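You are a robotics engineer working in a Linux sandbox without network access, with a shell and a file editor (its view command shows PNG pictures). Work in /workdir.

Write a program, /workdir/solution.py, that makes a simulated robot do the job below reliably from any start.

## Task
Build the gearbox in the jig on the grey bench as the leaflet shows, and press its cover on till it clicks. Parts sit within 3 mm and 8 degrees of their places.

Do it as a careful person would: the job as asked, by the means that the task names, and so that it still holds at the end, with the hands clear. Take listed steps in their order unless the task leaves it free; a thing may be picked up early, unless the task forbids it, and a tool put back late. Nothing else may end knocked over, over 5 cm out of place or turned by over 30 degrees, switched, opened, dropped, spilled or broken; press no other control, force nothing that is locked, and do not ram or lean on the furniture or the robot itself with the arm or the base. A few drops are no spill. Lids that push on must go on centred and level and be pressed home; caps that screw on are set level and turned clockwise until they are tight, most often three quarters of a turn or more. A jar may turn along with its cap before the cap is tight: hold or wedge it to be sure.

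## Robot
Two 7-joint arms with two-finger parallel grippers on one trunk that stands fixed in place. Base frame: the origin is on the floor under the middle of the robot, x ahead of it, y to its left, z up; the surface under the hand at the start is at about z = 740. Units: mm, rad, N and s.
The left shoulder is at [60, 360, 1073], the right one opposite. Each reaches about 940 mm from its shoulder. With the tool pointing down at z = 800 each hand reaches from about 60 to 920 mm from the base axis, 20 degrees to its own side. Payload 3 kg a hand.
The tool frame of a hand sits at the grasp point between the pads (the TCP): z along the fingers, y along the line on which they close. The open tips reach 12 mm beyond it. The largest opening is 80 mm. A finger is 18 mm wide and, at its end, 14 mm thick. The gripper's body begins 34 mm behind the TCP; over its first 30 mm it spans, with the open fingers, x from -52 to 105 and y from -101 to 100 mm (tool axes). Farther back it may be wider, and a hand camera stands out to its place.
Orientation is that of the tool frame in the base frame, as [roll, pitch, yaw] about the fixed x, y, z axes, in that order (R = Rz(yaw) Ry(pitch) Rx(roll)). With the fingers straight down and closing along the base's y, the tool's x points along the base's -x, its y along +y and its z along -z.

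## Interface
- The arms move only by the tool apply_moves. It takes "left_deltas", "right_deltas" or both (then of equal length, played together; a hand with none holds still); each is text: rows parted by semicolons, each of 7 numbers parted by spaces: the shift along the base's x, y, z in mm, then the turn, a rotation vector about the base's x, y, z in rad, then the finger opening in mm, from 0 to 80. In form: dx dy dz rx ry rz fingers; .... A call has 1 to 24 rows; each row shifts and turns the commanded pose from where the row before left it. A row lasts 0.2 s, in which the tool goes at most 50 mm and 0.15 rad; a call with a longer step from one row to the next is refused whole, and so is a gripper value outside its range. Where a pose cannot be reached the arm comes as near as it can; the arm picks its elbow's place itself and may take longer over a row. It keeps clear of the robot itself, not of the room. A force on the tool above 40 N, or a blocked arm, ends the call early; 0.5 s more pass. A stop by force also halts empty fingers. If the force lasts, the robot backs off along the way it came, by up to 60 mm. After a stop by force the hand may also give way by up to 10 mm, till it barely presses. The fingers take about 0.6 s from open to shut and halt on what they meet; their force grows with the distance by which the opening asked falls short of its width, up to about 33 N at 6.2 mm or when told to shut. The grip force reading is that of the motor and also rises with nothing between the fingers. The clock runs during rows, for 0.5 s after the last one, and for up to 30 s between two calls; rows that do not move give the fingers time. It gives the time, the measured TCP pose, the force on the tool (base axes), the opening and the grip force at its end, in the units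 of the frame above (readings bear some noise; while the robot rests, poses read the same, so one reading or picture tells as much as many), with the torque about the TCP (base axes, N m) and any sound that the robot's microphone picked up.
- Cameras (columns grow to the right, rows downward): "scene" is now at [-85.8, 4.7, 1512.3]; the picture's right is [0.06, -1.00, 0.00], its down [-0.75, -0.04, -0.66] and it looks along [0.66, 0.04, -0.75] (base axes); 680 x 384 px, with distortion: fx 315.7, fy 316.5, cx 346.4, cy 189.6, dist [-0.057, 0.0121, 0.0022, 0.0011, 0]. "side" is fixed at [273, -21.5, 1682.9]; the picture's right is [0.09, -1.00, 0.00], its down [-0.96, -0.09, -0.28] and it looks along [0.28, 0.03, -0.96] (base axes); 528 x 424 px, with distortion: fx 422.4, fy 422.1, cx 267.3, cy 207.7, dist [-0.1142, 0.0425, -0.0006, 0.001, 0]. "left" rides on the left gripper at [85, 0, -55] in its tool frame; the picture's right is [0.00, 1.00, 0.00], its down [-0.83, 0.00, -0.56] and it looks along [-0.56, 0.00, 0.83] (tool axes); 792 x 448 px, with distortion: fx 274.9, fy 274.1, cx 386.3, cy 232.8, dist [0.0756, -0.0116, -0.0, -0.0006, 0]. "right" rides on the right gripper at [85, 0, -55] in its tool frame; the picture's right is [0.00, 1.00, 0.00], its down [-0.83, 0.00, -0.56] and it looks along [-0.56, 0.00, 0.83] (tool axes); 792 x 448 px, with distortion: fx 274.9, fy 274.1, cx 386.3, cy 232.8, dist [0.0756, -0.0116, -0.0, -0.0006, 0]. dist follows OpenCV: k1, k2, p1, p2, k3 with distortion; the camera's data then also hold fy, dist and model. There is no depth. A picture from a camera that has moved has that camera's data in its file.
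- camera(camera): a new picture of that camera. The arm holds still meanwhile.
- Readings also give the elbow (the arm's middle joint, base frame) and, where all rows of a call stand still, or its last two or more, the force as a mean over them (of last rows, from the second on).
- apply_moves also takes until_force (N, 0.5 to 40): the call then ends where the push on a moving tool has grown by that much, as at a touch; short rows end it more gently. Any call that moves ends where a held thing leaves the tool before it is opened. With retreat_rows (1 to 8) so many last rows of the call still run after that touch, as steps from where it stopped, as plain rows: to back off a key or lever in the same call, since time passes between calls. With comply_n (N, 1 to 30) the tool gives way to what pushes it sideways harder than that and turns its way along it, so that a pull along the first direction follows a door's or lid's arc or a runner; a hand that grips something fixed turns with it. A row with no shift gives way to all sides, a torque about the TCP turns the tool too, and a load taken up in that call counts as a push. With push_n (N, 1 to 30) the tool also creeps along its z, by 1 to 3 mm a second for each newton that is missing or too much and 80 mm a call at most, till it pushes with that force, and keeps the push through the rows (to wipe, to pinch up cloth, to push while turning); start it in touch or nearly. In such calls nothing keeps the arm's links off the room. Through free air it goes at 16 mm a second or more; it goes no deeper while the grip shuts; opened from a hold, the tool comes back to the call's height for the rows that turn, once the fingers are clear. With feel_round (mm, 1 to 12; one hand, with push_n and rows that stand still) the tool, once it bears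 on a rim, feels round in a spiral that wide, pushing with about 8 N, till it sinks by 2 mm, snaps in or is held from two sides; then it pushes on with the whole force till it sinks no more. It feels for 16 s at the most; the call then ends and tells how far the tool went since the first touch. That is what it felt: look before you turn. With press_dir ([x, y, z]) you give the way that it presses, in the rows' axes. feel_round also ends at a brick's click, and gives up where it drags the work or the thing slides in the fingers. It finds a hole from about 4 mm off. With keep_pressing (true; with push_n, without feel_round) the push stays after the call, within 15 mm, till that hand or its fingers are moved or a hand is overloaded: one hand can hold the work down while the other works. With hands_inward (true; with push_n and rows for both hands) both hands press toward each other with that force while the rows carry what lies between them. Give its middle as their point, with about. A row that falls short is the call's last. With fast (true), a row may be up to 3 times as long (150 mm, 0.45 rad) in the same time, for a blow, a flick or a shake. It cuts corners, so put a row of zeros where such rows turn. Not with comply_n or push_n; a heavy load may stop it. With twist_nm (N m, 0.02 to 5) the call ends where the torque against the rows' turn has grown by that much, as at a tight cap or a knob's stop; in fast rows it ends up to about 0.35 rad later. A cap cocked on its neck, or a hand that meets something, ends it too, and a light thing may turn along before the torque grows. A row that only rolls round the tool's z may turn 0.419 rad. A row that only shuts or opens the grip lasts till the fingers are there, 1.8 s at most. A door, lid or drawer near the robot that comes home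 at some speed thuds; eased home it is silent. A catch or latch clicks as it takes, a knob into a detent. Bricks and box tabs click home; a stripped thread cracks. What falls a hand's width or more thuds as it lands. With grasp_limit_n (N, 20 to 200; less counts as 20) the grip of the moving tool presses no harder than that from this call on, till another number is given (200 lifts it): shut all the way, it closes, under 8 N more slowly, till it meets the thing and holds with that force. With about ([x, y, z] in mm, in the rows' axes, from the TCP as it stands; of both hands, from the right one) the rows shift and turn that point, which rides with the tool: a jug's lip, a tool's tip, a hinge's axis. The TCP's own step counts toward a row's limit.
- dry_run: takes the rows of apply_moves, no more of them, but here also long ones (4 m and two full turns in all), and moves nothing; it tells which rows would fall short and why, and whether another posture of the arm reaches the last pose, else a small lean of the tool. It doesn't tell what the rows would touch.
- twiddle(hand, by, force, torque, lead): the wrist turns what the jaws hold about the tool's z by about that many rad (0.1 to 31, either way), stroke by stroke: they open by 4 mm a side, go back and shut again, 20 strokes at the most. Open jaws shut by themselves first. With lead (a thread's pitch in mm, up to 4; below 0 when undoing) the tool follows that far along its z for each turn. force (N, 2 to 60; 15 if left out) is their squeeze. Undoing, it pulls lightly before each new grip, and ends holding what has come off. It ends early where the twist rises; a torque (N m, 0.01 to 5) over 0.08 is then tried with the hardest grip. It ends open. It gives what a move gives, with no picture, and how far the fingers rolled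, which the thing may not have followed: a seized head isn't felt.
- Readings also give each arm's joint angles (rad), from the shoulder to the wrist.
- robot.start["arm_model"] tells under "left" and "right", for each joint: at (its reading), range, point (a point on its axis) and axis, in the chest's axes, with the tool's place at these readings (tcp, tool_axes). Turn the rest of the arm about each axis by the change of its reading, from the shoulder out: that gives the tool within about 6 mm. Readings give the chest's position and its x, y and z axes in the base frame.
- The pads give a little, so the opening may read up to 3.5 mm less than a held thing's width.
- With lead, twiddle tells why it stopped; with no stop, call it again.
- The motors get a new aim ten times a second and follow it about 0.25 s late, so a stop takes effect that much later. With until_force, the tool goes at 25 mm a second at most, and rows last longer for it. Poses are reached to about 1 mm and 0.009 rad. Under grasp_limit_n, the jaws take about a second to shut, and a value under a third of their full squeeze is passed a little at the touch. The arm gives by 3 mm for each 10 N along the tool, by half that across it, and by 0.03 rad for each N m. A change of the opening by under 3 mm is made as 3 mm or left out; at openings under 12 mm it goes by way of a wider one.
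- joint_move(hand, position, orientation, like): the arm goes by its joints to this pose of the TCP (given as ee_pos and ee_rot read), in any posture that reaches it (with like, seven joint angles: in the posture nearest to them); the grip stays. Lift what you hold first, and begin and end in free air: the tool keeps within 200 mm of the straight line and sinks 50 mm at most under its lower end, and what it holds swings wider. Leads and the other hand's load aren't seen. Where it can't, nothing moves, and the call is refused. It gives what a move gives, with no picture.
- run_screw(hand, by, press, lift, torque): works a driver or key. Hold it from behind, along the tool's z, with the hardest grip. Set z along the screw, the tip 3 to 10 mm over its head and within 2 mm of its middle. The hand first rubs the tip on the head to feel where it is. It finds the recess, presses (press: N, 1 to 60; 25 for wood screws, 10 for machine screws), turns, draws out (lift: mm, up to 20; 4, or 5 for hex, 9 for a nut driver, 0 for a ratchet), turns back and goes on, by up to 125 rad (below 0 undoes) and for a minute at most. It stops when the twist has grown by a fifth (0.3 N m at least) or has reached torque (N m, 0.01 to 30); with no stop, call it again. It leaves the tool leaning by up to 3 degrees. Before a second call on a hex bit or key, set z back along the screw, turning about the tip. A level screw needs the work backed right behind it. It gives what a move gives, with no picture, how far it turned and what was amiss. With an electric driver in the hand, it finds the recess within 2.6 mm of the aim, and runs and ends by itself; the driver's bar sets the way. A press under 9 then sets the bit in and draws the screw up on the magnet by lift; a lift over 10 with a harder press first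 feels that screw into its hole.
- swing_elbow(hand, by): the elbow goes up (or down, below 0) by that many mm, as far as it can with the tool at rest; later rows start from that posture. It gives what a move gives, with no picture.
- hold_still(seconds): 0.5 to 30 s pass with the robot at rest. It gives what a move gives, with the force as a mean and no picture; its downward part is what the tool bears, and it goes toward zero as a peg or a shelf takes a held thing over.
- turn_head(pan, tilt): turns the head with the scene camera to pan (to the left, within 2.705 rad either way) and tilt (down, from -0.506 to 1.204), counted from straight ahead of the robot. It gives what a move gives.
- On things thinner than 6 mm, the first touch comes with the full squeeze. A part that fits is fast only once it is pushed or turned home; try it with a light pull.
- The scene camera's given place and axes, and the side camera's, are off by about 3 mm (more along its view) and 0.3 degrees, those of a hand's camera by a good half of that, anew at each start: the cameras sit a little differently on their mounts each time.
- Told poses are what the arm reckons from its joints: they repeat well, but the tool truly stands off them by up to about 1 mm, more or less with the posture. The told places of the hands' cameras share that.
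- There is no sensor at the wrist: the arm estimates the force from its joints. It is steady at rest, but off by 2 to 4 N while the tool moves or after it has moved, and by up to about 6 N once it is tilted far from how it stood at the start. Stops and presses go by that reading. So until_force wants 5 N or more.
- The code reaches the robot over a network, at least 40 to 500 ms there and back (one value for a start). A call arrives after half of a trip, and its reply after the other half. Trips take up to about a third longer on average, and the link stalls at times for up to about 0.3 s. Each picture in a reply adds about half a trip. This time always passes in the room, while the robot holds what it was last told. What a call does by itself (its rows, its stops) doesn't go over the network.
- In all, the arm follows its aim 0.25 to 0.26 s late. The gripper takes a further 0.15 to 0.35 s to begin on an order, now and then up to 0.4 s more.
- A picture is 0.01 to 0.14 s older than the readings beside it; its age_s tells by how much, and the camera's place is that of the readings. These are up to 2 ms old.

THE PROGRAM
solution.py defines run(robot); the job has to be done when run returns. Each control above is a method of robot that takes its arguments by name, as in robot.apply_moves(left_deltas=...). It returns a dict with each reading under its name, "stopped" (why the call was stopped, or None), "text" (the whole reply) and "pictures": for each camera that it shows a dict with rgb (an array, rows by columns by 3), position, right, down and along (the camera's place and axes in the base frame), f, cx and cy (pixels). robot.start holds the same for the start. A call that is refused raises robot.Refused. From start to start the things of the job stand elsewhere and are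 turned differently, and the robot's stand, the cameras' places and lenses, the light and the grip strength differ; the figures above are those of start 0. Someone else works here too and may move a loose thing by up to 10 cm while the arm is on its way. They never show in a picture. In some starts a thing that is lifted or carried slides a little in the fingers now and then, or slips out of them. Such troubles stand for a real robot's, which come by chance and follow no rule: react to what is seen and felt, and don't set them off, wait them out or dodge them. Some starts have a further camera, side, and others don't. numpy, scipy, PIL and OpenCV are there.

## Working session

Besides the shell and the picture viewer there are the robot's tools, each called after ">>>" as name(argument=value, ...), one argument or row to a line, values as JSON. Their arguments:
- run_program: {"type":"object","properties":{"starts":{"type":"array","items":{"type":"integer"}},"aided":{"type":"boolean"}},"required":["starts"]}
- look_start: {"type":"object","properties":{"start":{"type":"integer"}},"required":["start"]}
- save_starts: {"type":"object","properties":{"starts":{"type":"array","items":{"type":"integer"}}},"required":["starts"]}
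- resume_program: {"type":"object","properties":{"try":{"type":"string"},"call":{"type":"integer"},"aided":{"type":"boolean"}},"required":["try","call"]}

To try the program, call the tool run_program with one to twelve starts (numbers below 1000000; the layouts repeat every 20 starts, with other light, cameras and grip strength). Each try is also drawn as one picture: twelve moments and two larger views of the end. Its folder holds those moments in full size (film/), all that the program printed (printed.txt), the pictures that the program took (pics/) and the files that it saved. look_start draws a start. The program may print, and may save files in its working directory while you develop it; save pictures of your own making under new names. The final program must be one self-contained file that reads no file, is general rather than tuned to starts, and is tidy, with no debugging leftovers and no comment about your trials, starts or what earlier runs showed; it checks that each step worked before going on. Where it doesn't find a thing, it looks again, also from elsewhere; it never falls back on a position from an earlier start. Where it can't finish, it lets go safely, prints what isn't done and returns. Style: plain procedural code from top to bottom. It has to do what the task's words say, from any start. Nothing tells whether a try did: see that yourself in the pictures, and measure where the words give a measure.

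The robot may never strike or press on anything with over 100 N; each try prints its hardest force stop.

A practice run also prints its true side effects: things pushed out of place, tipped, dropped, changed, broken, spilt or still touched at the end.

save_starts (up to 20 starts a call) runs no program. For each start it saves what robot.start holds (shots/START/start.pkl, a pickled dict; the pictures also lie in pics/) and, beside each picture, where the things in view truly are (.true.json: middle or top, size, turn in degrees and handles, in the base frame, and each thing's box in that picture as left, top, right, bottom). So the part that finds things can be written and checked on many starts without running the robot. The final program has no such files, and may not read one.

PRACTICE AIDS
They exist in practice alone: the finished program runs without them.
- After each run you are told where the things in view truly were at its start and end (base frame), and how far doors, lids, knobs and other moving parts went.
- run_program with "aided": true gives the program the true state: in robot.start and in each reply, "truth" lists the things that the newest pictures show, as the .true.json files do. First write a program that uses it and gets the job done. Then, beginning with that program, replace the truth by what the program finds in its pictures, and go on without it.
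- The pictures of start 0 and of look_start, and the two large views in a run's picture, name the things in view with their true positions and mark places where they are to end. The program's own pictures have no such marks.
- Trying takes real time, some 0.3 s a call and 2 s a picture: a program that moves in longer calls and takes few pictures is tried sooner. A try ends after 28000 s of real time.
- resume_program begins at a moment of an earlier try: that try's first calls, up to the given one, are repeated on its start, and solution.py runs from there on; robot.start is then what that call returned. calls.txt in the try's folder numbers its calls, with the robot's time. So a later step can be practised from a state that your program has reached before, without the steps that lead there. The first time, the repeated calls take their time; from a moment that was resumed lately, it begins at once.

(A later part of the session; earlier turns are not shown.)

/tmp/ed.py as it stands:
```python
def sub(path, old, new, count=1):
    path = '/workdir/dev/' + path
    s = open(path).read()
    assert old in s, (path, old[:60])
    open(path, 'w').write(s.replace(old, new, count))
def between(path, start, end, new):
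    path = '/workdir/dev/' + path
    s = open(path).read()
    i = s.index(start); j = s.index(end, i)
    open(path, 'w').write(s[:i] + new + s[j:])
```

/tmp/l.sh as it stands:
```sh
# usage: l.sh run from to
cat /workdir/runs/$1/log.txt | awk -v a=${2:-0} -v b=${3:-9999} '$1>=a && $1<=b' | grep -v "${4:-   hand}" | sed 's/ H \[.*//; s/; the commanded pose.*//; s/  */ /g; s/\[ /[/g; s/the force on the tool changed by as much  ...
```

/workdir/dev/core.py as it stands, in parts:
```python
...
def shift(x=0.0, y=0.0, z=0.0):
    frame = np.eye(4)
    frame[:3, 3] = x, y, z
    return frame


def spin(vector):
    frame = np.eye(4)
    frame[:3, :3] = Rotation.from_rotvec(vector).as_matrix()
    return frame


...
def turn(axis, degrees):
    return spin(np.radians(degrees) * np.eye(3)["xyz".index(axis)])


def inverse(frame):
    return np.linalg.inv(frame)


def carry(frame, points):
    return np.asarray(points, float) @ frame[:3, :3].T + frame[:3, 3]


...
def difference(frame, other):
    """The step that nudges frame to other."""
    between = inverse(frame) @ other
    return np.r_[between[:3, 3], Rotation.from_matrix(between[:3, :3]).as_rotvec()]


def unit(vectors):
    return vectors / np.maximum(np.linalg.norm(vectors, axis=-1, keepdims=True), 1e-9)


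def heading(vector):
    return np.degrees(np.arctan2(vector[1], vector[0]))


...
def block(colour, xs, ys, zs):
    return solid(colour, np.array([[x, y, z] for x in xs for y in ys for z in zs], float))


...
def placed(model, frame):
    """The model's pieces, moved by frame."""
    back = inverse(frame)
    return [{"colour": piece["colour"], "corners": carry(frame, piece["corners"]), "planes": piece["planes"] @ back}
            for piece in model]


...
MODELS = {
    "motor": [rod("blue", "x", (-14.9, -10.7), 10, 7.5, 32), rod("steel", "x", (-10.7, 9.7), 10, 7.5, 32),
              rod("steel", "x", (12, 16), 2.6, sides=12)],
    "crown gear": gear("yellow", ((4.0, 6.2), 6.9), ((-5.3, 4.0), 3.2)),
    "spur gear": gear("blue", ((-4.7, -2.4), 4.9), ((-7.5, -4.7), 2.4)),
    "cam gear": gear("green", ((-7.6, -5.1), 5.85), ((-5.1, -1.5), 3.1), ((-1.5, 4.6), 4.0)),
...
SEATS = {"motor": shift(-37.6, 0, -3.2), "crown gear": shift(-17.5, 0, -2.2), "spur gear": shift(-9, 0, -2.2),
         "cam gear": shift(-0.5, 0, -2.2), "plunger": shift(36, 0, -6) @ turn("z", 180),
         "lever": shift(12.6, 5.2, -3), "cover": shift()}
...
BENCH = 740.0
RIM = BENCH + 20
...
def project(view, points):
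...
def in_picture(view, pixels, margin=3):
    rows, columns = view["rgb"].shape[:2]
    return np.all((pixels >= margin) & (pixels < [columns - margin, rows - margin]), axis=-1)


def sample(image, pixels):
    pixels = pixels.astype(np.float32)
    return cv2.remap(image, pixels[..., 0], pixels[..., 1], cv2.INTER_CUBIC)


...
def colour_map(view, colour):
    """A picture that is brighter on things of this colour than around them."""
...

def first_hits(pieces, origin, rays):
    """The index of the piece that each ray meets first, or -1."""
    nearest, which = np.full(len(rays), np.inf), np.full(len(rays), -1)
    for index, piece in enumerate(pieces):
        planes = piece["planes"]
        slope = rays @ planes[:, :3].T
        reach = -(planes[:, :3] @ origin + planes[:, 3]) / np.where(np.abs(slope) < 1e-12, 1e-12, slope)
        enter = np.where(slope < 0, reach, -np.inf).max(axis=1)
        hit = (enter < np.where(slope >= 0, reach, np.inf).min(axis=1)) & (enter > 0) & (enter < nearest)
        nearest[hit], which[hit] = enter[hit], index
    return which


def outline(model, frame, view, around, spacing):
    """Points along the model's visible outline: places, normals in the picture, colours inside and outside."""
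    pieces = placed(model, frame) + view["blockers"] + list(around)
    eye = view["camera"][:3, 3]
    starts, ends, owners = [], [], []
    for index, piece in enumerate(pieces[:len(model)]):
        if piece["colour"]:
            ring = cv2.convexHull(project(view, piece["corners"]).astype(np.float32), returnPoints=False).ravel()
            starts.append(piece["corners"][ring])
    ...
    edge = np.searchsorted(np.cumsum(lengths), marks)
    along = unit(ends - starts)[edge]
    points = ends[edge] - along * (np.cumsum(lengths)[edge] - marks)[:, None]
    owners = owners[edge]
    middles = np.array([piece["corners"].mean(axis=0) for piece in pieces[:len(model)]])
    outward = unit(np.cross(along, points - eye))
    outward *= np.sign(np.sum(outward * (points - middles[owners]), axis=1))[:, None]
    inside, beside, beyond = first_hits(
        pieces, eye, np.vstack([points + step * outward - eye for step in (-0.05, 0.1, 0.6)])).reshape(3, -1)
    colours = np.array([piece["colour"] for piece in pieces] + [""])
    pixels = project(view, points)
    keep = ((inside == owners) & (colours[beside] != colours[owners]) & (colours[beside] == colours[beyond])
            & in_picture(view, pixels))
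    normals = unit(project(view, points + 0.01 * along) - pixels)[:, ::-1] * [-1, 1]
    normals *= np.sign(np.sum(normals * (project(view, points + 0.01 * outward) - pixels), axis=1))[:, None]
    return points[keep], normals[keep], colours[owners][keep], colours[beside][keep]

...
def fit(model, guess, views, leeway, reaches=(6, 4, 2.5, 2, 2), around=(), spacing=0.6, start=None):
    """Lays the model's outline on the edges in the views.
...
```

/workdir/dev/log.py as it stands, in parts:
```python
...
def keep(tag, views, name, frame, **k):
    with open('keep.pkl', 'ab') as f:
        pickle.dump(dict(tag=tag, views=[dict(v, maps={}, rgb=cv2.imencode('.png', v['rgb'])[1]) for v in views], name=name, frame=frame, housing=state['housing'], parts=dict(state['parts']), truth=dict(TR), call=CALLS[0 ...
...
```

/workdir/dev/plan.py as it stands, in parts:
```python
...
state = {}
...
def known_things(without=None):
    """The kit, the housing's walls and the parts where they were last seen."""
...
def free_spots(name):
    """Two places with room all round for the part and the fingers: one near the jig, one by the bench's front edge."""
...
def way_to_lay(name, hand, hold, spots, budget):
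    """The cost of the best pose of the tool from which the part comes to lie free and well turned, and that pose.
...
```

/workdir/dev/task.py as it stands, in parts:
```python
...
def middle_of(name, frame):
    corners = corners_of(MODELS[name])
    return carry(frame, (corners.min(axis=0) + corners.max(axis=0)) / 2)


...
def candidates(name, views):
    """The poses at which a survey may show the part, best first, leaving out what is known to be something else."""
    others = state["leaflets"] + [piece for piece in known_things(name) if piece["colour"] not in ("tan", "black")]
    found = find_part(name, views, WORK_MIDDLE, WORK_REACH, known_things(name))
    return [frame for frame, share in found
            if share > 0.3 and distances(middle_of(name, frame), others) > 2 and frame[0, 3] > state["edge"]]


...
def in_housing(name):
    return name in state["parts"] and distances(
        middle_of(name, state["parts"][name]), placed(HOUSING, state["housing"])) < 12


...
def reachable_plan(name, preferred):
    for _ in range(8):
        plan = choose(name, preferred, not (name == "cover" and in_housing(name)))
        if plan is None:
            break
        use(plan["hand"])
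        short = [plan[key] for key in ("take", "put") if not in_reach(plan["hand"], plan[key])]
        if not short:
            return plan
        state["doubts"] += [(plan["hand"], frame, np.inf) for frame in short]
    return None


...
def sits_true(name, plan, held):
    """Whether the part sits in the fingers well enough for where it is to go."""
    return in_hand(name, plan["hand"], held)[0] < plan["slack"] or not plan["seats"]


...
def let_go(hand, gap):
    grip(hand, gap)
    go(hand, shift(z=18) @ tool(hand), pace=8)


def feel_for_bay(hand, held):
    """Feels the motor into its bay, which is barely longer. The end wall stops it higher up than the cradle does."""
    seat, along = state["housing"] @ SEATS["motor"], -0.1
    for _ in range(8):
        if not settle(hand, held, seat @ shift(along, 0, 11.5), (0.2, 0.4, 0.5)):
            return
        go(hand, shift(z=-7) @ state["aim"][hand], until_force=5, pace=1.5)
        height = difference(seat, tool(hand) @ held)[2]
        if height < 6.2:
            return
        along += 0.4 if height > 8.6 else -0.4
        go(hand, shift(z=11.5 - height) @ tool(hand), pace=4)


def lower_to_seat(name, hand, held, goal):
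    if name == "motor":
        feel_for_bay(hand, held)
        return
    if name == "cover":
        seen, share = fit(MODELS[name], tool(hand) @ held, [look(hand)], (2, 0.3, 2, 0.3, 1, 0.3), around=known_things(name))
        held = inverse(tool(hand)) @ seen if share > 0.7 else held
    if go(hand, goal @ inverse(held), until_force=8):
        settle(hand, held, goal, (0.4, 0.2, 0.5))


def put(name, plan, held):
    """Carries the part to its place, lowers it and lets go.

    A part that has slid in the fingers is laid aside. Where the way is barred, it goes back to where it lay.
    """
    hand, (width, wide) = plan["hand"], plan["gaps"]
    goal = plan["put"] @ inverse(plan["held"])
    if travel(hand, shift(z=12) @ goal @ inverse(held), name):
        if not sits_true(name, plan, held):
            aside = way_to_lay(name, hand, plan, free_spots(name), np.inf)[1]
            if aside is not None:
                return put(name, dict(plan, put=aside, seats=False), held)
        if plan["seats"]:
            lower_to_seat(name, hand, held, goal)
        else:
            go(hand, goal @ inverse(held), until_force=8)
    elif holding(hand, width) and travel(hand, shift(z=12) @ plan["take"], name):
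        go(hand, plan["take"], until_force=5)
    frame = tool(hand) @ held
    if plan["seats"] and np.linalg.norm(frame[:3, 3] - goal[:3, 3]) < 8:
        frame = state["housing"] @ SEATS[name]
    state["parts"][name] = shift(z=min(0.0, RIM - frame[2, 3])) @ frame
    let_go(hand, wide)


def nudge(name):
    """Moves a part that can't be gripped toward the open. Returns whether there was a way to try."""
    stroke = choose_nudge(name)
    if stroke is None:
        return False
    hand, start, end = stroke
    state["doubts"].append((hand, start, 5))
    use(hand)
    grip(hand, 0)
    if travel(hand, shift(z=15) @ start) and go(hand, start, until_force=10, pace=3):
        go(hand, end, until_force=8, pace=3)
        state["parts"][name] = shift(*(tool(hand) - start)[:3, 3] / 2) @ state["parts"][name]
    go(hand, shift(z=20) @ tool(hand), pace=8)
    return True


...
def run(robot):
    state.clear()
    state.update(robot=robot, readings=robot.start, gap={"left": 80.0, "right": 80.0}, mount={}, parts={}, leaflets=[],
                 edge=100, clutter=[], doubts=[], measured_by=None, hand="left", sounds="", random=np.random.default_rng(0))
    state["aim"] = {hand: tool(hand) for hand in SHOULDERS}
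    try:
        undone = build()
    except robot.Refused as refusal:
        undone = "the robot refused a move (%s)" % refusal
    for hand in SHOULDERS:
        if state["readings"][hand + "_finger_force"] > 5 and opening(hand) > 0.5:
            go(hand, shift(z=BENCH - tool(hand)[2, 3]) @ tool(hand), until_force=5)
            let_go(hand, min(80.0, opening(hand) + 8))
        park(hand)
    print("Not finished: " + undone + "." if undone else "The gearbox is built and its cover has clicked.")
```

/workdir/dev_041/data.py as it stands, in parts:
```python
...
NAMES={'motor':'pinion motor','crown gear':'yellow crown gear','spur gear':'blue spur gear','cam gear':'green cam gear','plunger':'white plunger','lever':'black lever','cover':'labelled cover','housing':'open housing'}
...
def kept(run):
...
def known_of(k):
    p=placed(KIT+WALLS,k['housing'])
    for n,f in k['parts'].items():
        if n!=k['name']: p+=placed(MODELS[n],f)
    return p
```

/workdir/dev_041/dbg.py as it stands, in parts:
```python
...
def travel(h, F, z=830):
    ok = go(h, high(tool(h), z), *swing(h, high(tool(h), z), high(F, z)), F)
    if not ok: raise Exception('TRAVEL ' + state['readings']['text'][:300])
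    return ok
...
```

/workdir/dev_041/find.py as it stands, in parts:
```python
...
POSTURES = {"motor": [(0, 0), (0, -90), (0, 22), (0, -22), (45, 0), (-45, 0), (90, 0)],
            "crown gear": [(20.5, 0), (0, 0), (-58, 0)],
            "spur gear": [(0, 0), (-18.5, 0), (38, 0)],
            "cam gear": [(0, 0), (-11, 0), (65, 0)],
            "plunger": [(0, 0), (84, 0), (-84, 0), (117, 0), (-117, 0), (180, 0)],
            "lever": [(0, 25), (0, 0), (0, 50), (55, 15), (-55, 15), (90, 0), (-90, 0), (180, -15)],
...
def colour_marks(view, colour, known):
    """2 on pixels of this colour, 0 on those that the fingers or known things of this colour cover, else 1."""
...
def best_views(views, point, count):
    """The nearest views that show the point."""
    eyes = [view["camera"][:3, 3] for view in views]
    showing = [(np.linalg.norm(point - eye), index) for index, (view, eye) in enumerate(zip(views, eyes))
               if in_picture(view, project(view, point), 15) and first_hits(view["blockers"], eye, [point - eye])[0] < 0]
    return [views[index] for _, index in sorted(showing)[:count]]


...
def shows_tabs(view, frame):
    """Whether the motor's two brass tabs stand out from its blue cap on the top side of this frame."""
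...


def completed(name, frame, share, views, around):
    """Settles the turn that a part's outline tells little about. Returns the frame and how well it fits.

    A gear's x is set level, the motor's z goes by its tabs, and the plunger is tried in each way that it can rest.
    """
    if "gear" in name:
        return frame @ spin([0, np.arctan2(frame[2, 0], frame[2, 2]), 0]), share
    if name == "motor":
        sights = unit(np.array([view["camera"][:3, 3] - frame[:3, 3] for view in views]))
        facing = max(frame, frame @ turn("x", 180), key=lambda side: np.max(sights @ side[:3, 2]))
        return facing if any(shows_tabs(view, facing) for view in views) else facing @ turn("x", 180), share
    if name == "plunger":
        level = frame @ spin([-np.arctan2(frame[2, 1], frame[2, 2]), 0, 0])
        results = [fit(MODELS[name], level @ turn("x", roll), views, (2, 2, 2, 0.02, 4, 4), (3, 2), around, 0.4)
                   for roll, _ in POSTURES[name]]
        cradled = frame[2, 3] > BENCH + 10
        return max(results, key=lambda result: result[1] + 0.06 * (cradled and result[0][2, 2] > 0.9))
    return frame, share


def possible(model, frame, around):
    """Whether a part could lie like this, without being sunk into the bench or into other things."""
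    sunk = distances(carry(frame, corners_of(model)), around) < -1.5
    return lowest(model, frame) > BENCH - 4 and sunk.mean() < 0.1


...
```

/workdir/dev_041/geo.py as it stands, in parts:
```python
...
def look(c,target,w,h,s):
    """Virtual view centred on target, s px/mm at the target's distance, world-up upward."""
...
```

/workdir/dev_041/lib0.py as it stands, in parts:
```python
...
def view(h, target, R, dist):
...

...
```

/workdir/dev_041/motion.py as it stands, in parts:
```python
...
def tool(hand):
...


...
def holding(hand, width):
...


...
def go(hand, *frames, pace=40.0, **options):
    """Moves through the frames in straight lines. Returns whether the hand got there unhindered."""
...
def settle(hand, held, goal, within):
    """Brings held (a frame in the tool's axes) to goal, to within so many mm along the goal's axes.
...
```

```bash
cd /tmp; cat > /tmp/e.py <<'E'
from ed import *
between('core.py','def first_hits','def outline','''def first_hits(pieces, origin, rays):
    """The index of the piece that each ray meets first, or -1, and the normal of the face that it meets."""
    nearest, which, normals = np.full(len(rays), np.inf), np.full(len(rays), -1), np.zeros((len(rays), 3))
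    for index, piece in enumerate(pieces):
        planes = piece["planes"]
        slope = rays @ planes[:, :3].T
        reach = -(planes[:, :3] @ origin + planes[:, 3]) / np.where(np.abs(slope) < 1e-12, 1e-12, slope)
        entries = np.where(slope < 0, reach, -np.inf)
        enter = entries.max(axis=1)
        hit = (enter < np.where(slope >= 0, reach, np.inf).min(axis=1)) & (enter > 0) & (enter < nearest)
        nearest[hit], which[hit], normals[hit] = enter[hit], index, planes[entries[hit].argmax(axis=1), :3]
    return which, normals


''')
sub('core.py','for step in (-0.05, 0.1, 0.6)])).reshape(3, -1)','for step in (-0.05, 0.1, 0.6)]))[0].reshape(3, -1)')
sub('find.py','''    showing = [(np.linalg.norm(point - eye), index) for index, (view, eye) in enumerate(zip(views, eyes))
               if in_picture(view, project(view, point), 15) and first_hits(view["blockers"], eye, [point - eye])[0] < 0]''','''    showing = [(np.linalg.norm(point - eye), index) for index, (view, eye) in enumerate(zip(views, eyes))
               if in_picture(view, project(view, point), 15) and first_hits(view["blockers"], eye, [point - eye])[0] < 0]''')
between('find.py','def completed','def possible','''def shading_misfit(model, frame, view, middle):
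    """How much of the light and shade in a strip round middle is not explained by the faces of the model at frame."""
    along, across = (grid.reshape(-1, 1) for grid in np.meshgrid(np.arange(-18, 18, 0.4), np.arange(-6, 6, 0.4)))
    eye = view["camera"][:3, 3]
    points = middle[:3, 3] + along * middle[:3, 0] + across * unit(np.cross(middle[:3, 3] - eye, middle[:3, 0]))
    light = sample(colour_map(view, "white"), project(view, points[None]))[0]
    which, normals = first_hits(placed(model, frame), eye, points - eye)
    beside = which[:, None] < 0
    terms = np.hstack([~beside, normals, np.maximum(normals[:, 2:], 0), beside, beside * along, beside * across])
    return np.std(light - terms @ np.linalg.lstsq(terms, light, rcond=None)[0]) / (np.std(light) + 1e-6)


def filling(model, frame, view):
    """The share of points inside the model at which the view has the model's colour."""
    points = np.vstack([(piece["corners"].mean(axis=0) * (1 - share) + piece["corners"] * share)
                        for piece in model for share in (0.25, 0.5, 0.75)])
    pixels = project(view, carry(frame, points)).astype(np.float32)
    return np.mean(cv2.remap(colour_marks(view, model[0]["colour"], []), pixels[None], None, cv2.INTER_NEAREST) == 2)


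def completed(name, frame, share, views, around):
    """Settles what a part's outline tells little about. Returns the frame and how well it fits.

    A gear's x is set level, the motor's z goes by its tabs, the plunger is tried in each way that it can rest, and
    the lever has to be dark all over, unlike a shadow's edge.
    """
    model = MODELS[name]
    if "gear" in name:
        return frame @ spin([0, np.arctan2(frame[2, 0], frame[2, 2]), 0]), share
    if name == "motor":
        sights = unit(np.array([view["camera"][:3, 3] - frame[:3, 3] for view in views]))
        facing = max(frame, frame @ turn("x", 180), key=lambda side: np.max(sights @ side[:3, 2]))
        return facing if any(shows_tabs(view, facing) for view in views) else facing @ turn("x", 180), share
    if name == "plunger":
        level = frame @ spin([-np.arctan2(frame[2, 1], frame[2, 2]), 0, 0])
        results = [fit(model, level @ turn("z", yaw) @ turn("x", roll), views, (2, 2, 2, 0.02, 4, 4), (3, 2), around, 0.4)
                   for yaw in (0, 180) for roll, _ in POSTURES[name]]
        cradled = frame[2, 3] > BENCH + 10
        return max(results, key=lambda result: result[1] + 0.06 * (cradled and result[0][2, 2] > 0.9)
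                   - np.mean([shading_misfit(model, result[0], view, frame) for view in views]))
    if name == "lever":
        share *= min(1.0, np.mean([filling(model, frame, view) for view in views]) / 0.4)
    return frame, share


''')
between('task.py','def feel_for_bay','def nudge','''def feel_for_bay(hand, held):
    """Feels the motor into its bay, which is barely longer. The end wall stops it higher up than the cradle does."""
    seat, along = state["housing"] @ SEATS["motor"], -0.1
    for _ in range(8):
        if not settle(hand, held, seat @ shift(along, 0, 11.5), (0.2, 0.4, 0.5)):
            break
        go(hand, shift(z=-7) @ state["aim"][hand], until_force=5, pace=1.5)
        height = difference(seat, tool(hand) @ held)[2]
        if height < 6.2:
            return True
        along += 0.4 if height > 8.6 else -0.4
        go(hand, shift(z=11.5 - height) @ tool(hand), pace=4)
    return False


def lower_to_seat(name, hand, held, goal):
    """Brings the part to where it is to be let go. Returns whether it got there unhindered."""
    if name == "motor":
        return feel_for_bay(hand, held)
    if name == "cover":
        seen, share = fit(MODELS[name], tool(hand) @ held, [look(hand)], (2, 0.3, 2, 0.3, 1, 0.3), around=known_things(name))
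        held = inverse(tool(hand)) @ seen if share > 0.7 else held
    for _ in range(3):
        if (settle(hand, held, shift(z=5) @ goal, (0.8, 0.4, 1)) and go(hand, shift(z=-5) @ state["aim"][hand], until_force=8)
                and settle(hand, held, goal, (0.4, 0.2, 0.5))):
            return True
        go(hand, shift(z=12) @ goal @ inverse(held), pace=6)
    return False


def put(name, plan, held):
    """Carries the part to its place, lowers it and lets go.

    A part that has slid in the fingers or won't go in is laid aside. Where the way is barred, it goes back to where it lay.
    """
    hand, (width, wide) = plan["hand"], plan["gaps"]
    goal = plan["put"] @ inverse(plan["held"])
    if travel(hand, shift(z=12) @ goal @ inverse(held), name):
        if not plan["seats"]:
            go(hand, goal @ inverse(held), until_force=8)
        elif not (sits_true(name, plan, held) and lower_to_seat(name, hand, held, goal)):
            state["measured_by"] = None
            aside = way_to_lay(name, hand, plan, free_spots(name), np.inf)[1]
            return put(name, dict(plan, put=plan["take"] if aside is None else aside, seats=False), held)
    elif holding(hand, width) and travel(hand, shift(z=12) @ plan["take"], name):
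        go(hand, plan["take"], until_force=5)
    frame = tool(hand) @ held
    if plan["seats"] and np.linalg.norm(frame[:3, 3] - goal[:3, 3]) < 8:
        frame = state["housing"] @ SEATS[name]
    state["parts"][name] = shift(z=min(0.0, RIM - frame[2, 3])) @ frame
    let_go(hand, wide)


''')
sub('task.py','''        if plan is None:
            return False
        if plan["hand"]''','''        if plan is None:
            if in_housing(name):
                return False
            state["mistaken"].append(middle_of(name, state["parts"].pop(name)))
        elif plan["hand"]''')
sub('task.py','''                put(name, plan, held)
        hand = plan["hand"]
''','''                put(name, plan, held)
        else:
            hand = plan["hand"]
''')
sub('task.py','''    others = state["leaflets"] + [piece for piece in known_things(name) if piece["colour"] not in ("tan", "black")]
''','''    others = state["leaflets"] + [piece for piece in known_things(name) if piece["colour"] not in ("tan", "black")]
    others += [block("", *np.add.outer(place, (-15, 15))) for place in state["mistaken"]]
''')
sub('task.py','clutter=[], doubts=[],','clutter=[], mistaken=[], doubts=[],')
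sub('x0.py','clutter=[], doubts=[],','clutter=[], mistaken=[], doubts=[],')
E
python /tmp/e.py; cd /workdir; sh build.sh; cat > /tmp/g6.py <<'E'
import sys,glob; sys.path.insert(0,'/workdir/dev')
from data import *
import time
exec(open('/workdir/dev/find.py').read())
np.set_printoptions(precision=2,suppress=True,linewidth=200)
n=0; fl=[]; t0=time.time()
for f in sorted(glob.glob('/workdir/runs/0[45]*/keep.pkl')):
    run=f.split('/')[-2]
    for k in kept(run):
        if k['tag']!='look' or k['name'] not in ('plunger','lever'): continue
        t=k['truth'].get(NAMES[k['name']]); F=k['frame']
        if not t or np.linalg.norm(np.array(t['centre'])-F[:3,3])>9: continue
        if k['name']=='lever':
            fl.append((round(float(np.mean([filling(MODELS['lever'],F,v) for v in k['views']])),2),run[1:3]+run[-2:],k['call'])); continue
        G,s=completed('plunger',F,0,k['views'],known_of(k)); n+=1
        if not(abs((heading(G[:3,0])-t['yaw']+180)%360-180)<20 and abs(np.degrees(np.arccos(G[2,2]))-t['tilt'])<15): print('bad',run,k['call'],s,t['yaw'],t['tilt'],heading(G[:3,0]),np.degrees(np.arccos(G[2,2])))
print(n,len(fl),sorted(fl)[:12],time.time()-t0)
E
OMP_NUM_THREADS=1 python /tmp/g6.py
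```

```text
92 127 [(0.43, '4263', 420), (0.45, '5583', 423), (0.48, '4263', 378), (0.49, '4040', 507), (0.49, '5583', 381), (0.51, '4262', 395), (0.51, '4262', 437), (0.51, '5574', 668), (0.52, '4043', 425), (0.52, '4044', 466), (0.52, '4260', 463), (0.52, '5574', 710)] 156.9950659275055
```

```bash
cd /workdir; sh /tmp/l.sh 055_start72 425 800 | cut -c1-140; sh /tmp/l.sh 055_start74 | awk '{print $1,$3,$4,$5,$6,$7,$8}' | grep -v plan | tail -52 | tr '\n' ';'
```

```text
 432 682 look cover right ['1.04'] at [775.3 -135.4 750. ]  T[-0.3 0.4 -0.7] y-90 t0
 434 682 plan cover right RELAY c19.2 (72.1, 78.1) take [791.2 -116.6 766.6] y0 p-18 r0 put [545.9 48.8 757.1] y0 p-18 r0 drop -20.2
 448 703 .. take ['cover'] None
 457 713 look cover right ['1.04'] at [770.8 -137.3 750.1]  T[0.2 0.3 -0.8] y-93 t0
 459 713 plan cover right RELAY c19.8 (72.1, 78.1) take [783.8 -119.2 768.7] y177 p35 r0 put [541.9 48.8 759.1] y179 p35 r0 drop -20.2
 465 731 .. take ['cover'] None
 475 749 look cover right ['1.03'] at [769.4 -137.2 750.2]  T[-0.4 0.3 -0.9] y-93 t0
 477 749 plan cover right RELAY c21.3 (72.1, 78.1) take [782.4 -119.2 768.9] y176 p35 r0 put [541.9 48.8 759.1] y179 p35 r0 drop -20.2
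 482 763 .. nudge ['cover'] True
 491 774 look cover right ['1.01'] at [782.3 -134.4 750. ]  T[-0.3 0.5 -0.7] y-80 t0
 493 774 plan cover right RELAY c23.9 (72.1, 78.1) take [788.7 -114.3 769.2] y-169 p44 r0 put [539.8 48.8 759.6] y179 p45 r0 drop -20.2
 505 801 .. take ['cover'] None
 515 819 look cover right ['0.95'] at [782.4 -137.6 751.4]  T[0.2 0.8 -0.5] y-82 t30
 515 819 NO PLAN cover
 520 832 .. nudge ['cover'] True
 528 846 look cover right ['0.15'] at [802. -140.5 741.6]  T[-17.8 1.8 4.6] y-87 t31
 528 846 .. look_at ['cover', 'right'] False
 559 899 look cover right ['0.96'] at [785.3 -139.5 746. ]  T[-0.7 0.4 -0.1] y-87 t31
 559 899 .. search ['cover'] True
 566 908 look cover right ['0.97'] at [785.3 -139.5 746.1]  T[-0.6 0.4 -0.2] y-87 t31
 566 908 NO PLAN cover
 571 921 .. nudge ['cover'] True
 578 933 look cover right ['0.19'] at [805.6 -142.8 733.1]  T[-21.4 3.6 13.1] y-87 t31
 578 933 .. look_at ['cover', 'right'] False
 609 987 look cover right ['0.98'] at [785.2 -139.5 746.1]  T[-0.5 0.4 -0.2] y-87 t31
 609 987 .. search ['cover'] True
 616 997 look cover right ['1.02'] at [785.4 -139.5 746.2]  T[-0.8 0.4 -0.3] y-87 t31
 616 997 NO PLAN cover
 621 1010 .. nudge ['cover'] True
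 629 1025 look cover right ['0.24'] at [806.5 -134.9 730. ]  T[-22.3 -4.2 16.2] y-87 t31
 629 1025 .. look_at ['cover', 'right'] False
 660 1078 look cover right ['1.02'] at [785.2 -139.6 746.1]  T[-0.6 0.4 -0.2] y-87 t31
 660 1078 .. search ['cover'] True
 667 1089 look cover right ['1.02'] at [785.2 -139.7 746.4]  T[-0.5 0.6 -0.4] y-87 t31
 667 1089 NO PLAN cover
 672 1102 .. nudge ['cover'] True
 680 1115 look cover right ['1.01'] at [789.3 -140.4 745.8]  T[-0.6 0.4 0.1] y-90 t30
 680 1115 NO PLAN cover
 684 1126 !!  {'until_force': 8} stopped in row 10 (right hand): touch
 685 1130 .. nudge ['cover'] True
 692 1140 look cover right ['0.52', '1.00', '0.31'] at [775.2 -139.9 750.2]  T[-0.2 -0. -0.9] y-88 t0
 694 1140 plan cover right RELAY c21.6 (72.1, 78.1) take [790.4 -120.5 766.7] y2 p-17 r0 put [545.9 48.8 757.1] y0 p-18 r0 drop -20.2
 712 1170 .. take ['cover'] None
 721 1180 look cover right ['0.15', '0.84', '0.16'] at [761.4 -138.6 746.9]  T[0. 0.6 -1.6] y-89 t30
 723 1180 plan cover right seat c13.4 (24, 30) take [756.9 -117.3 761.9] y92 p5 r-16 put [715.6 50.9 780.1] y89 p6 r0 drop 4.0
 739 1207 look cover right ['0.87'] at [761.5 -138.6 746.7]  T[-0.1 0.7 -1.4] y-89 t30
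 741 1207 plan cover right seat c13.5 (24, 30) take [757. -117.4 761.7] y92 p5 r-16 put [715.5 51. 779.7] y89 p6 r0 drop 4.0
 786 1271 look cover right ['1.02'] SEAT [-0.3 0.2 1.2 -0.5 -0.1 -1.9] T[0.4 0.2 -0.2] y-92 t0
 789 1277 !!  {'until_force': 5} stopped in row 2 (right hand): touch
 789 1278 press 5 10.2 None [0.8, -1.0, -1.8]
 790 1280 press 15 9.5 None [-4.5, -4.3, 16.2]
 791 1280 !!  {'push_n': 25} None snap
 791 1282 press 25 8.6 snap [-11.6, -8.1, 23.9]
 794 1290 end 1791
350 !! {} stopped in row 16;350 .. travel ['right', 'lever'] False ;361 look lever right ['0.14', '0.36'] at;361 .. look_at ['lever', 'right'] False ;392 look lever right ['0.97'] at [514.3;392 .. search ['lever'] True  ;399 look lever right ['0.94'] at [513.8;399 NO PLAN lever   ;405 .. nudge ['lever'] True  ;413 look lever right ['0.21', '0.89'] at;425 look lever left ['0.85'] at [514.;446 .. in_reach ['right'] False  ;456 look lever left ['0.82', '0.78'] at;488 .. travel ['left'] False  ;495 .. travel ['right'] False  ;497 .. travel ['right'] False  ;498 .. travel ['right'] False  ;498 .. look_at ['lever', 'right'] False ;532 look lever right ['0.51'] at [790.8;532 .. look_at ['lever', 'right', 0] False;539 look lever right ['0.32', '0.31'] at;539 .. look_at ['lever', 'right', 0] False;546 look lever right ['0.28'] at [555.2;546 .. look_at ['lever', 'right', 0] False;577 look lever right ['0.52'] at [802.;577 .. look_at ['lever', 'right', 0] False;584 look lever right ['0.46', '0.45', '0.41',;584 .. look_at ['lever', 'right', 0] False;615 look lever right ['0.91'] at [313.;615 .. search ['lever'] True  ;625 look lever right ['0.99'] at [312.6;668 look lever right ['0.81', '0.75'] SEAT;675 look motor right ['0.89'] SEAT [-0.1;682 look crown gear right ['0.88'] SEAT;689 look spur gear right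 ['0.97'] SEAT;696 look cam gear right ['1.01'] SEAT;703 look plunger right ['0.95'] SEAT [1.;710 look lever right ['0.85', '0.83'] SEAT;726 look cover right ['1.03'] at [675.1;758 look cover right ['1.00'] SEAT [-0.4;785 look cover right ['1.01'] at [428.4;796 !! {} stopped in row 6;796 .. travel ['right', 'cover'] False ;807 look cover right ['0.05', '0.96'] at;814 look cover right ['1.01'] at [509.9;865 look cover right ['0.95'] SEAT [-0.1;868 !! {'until_force': 5} stopped in row;868 press 5 10.3 None [-0.6, 0.9,;869 press 15 9.8 None [-3.7, -1.5,;870 !! {'push_n': 25} None snap ;870 press 25 8.5 snap [-9.0, -5.5,;873 end 2431    ;
```

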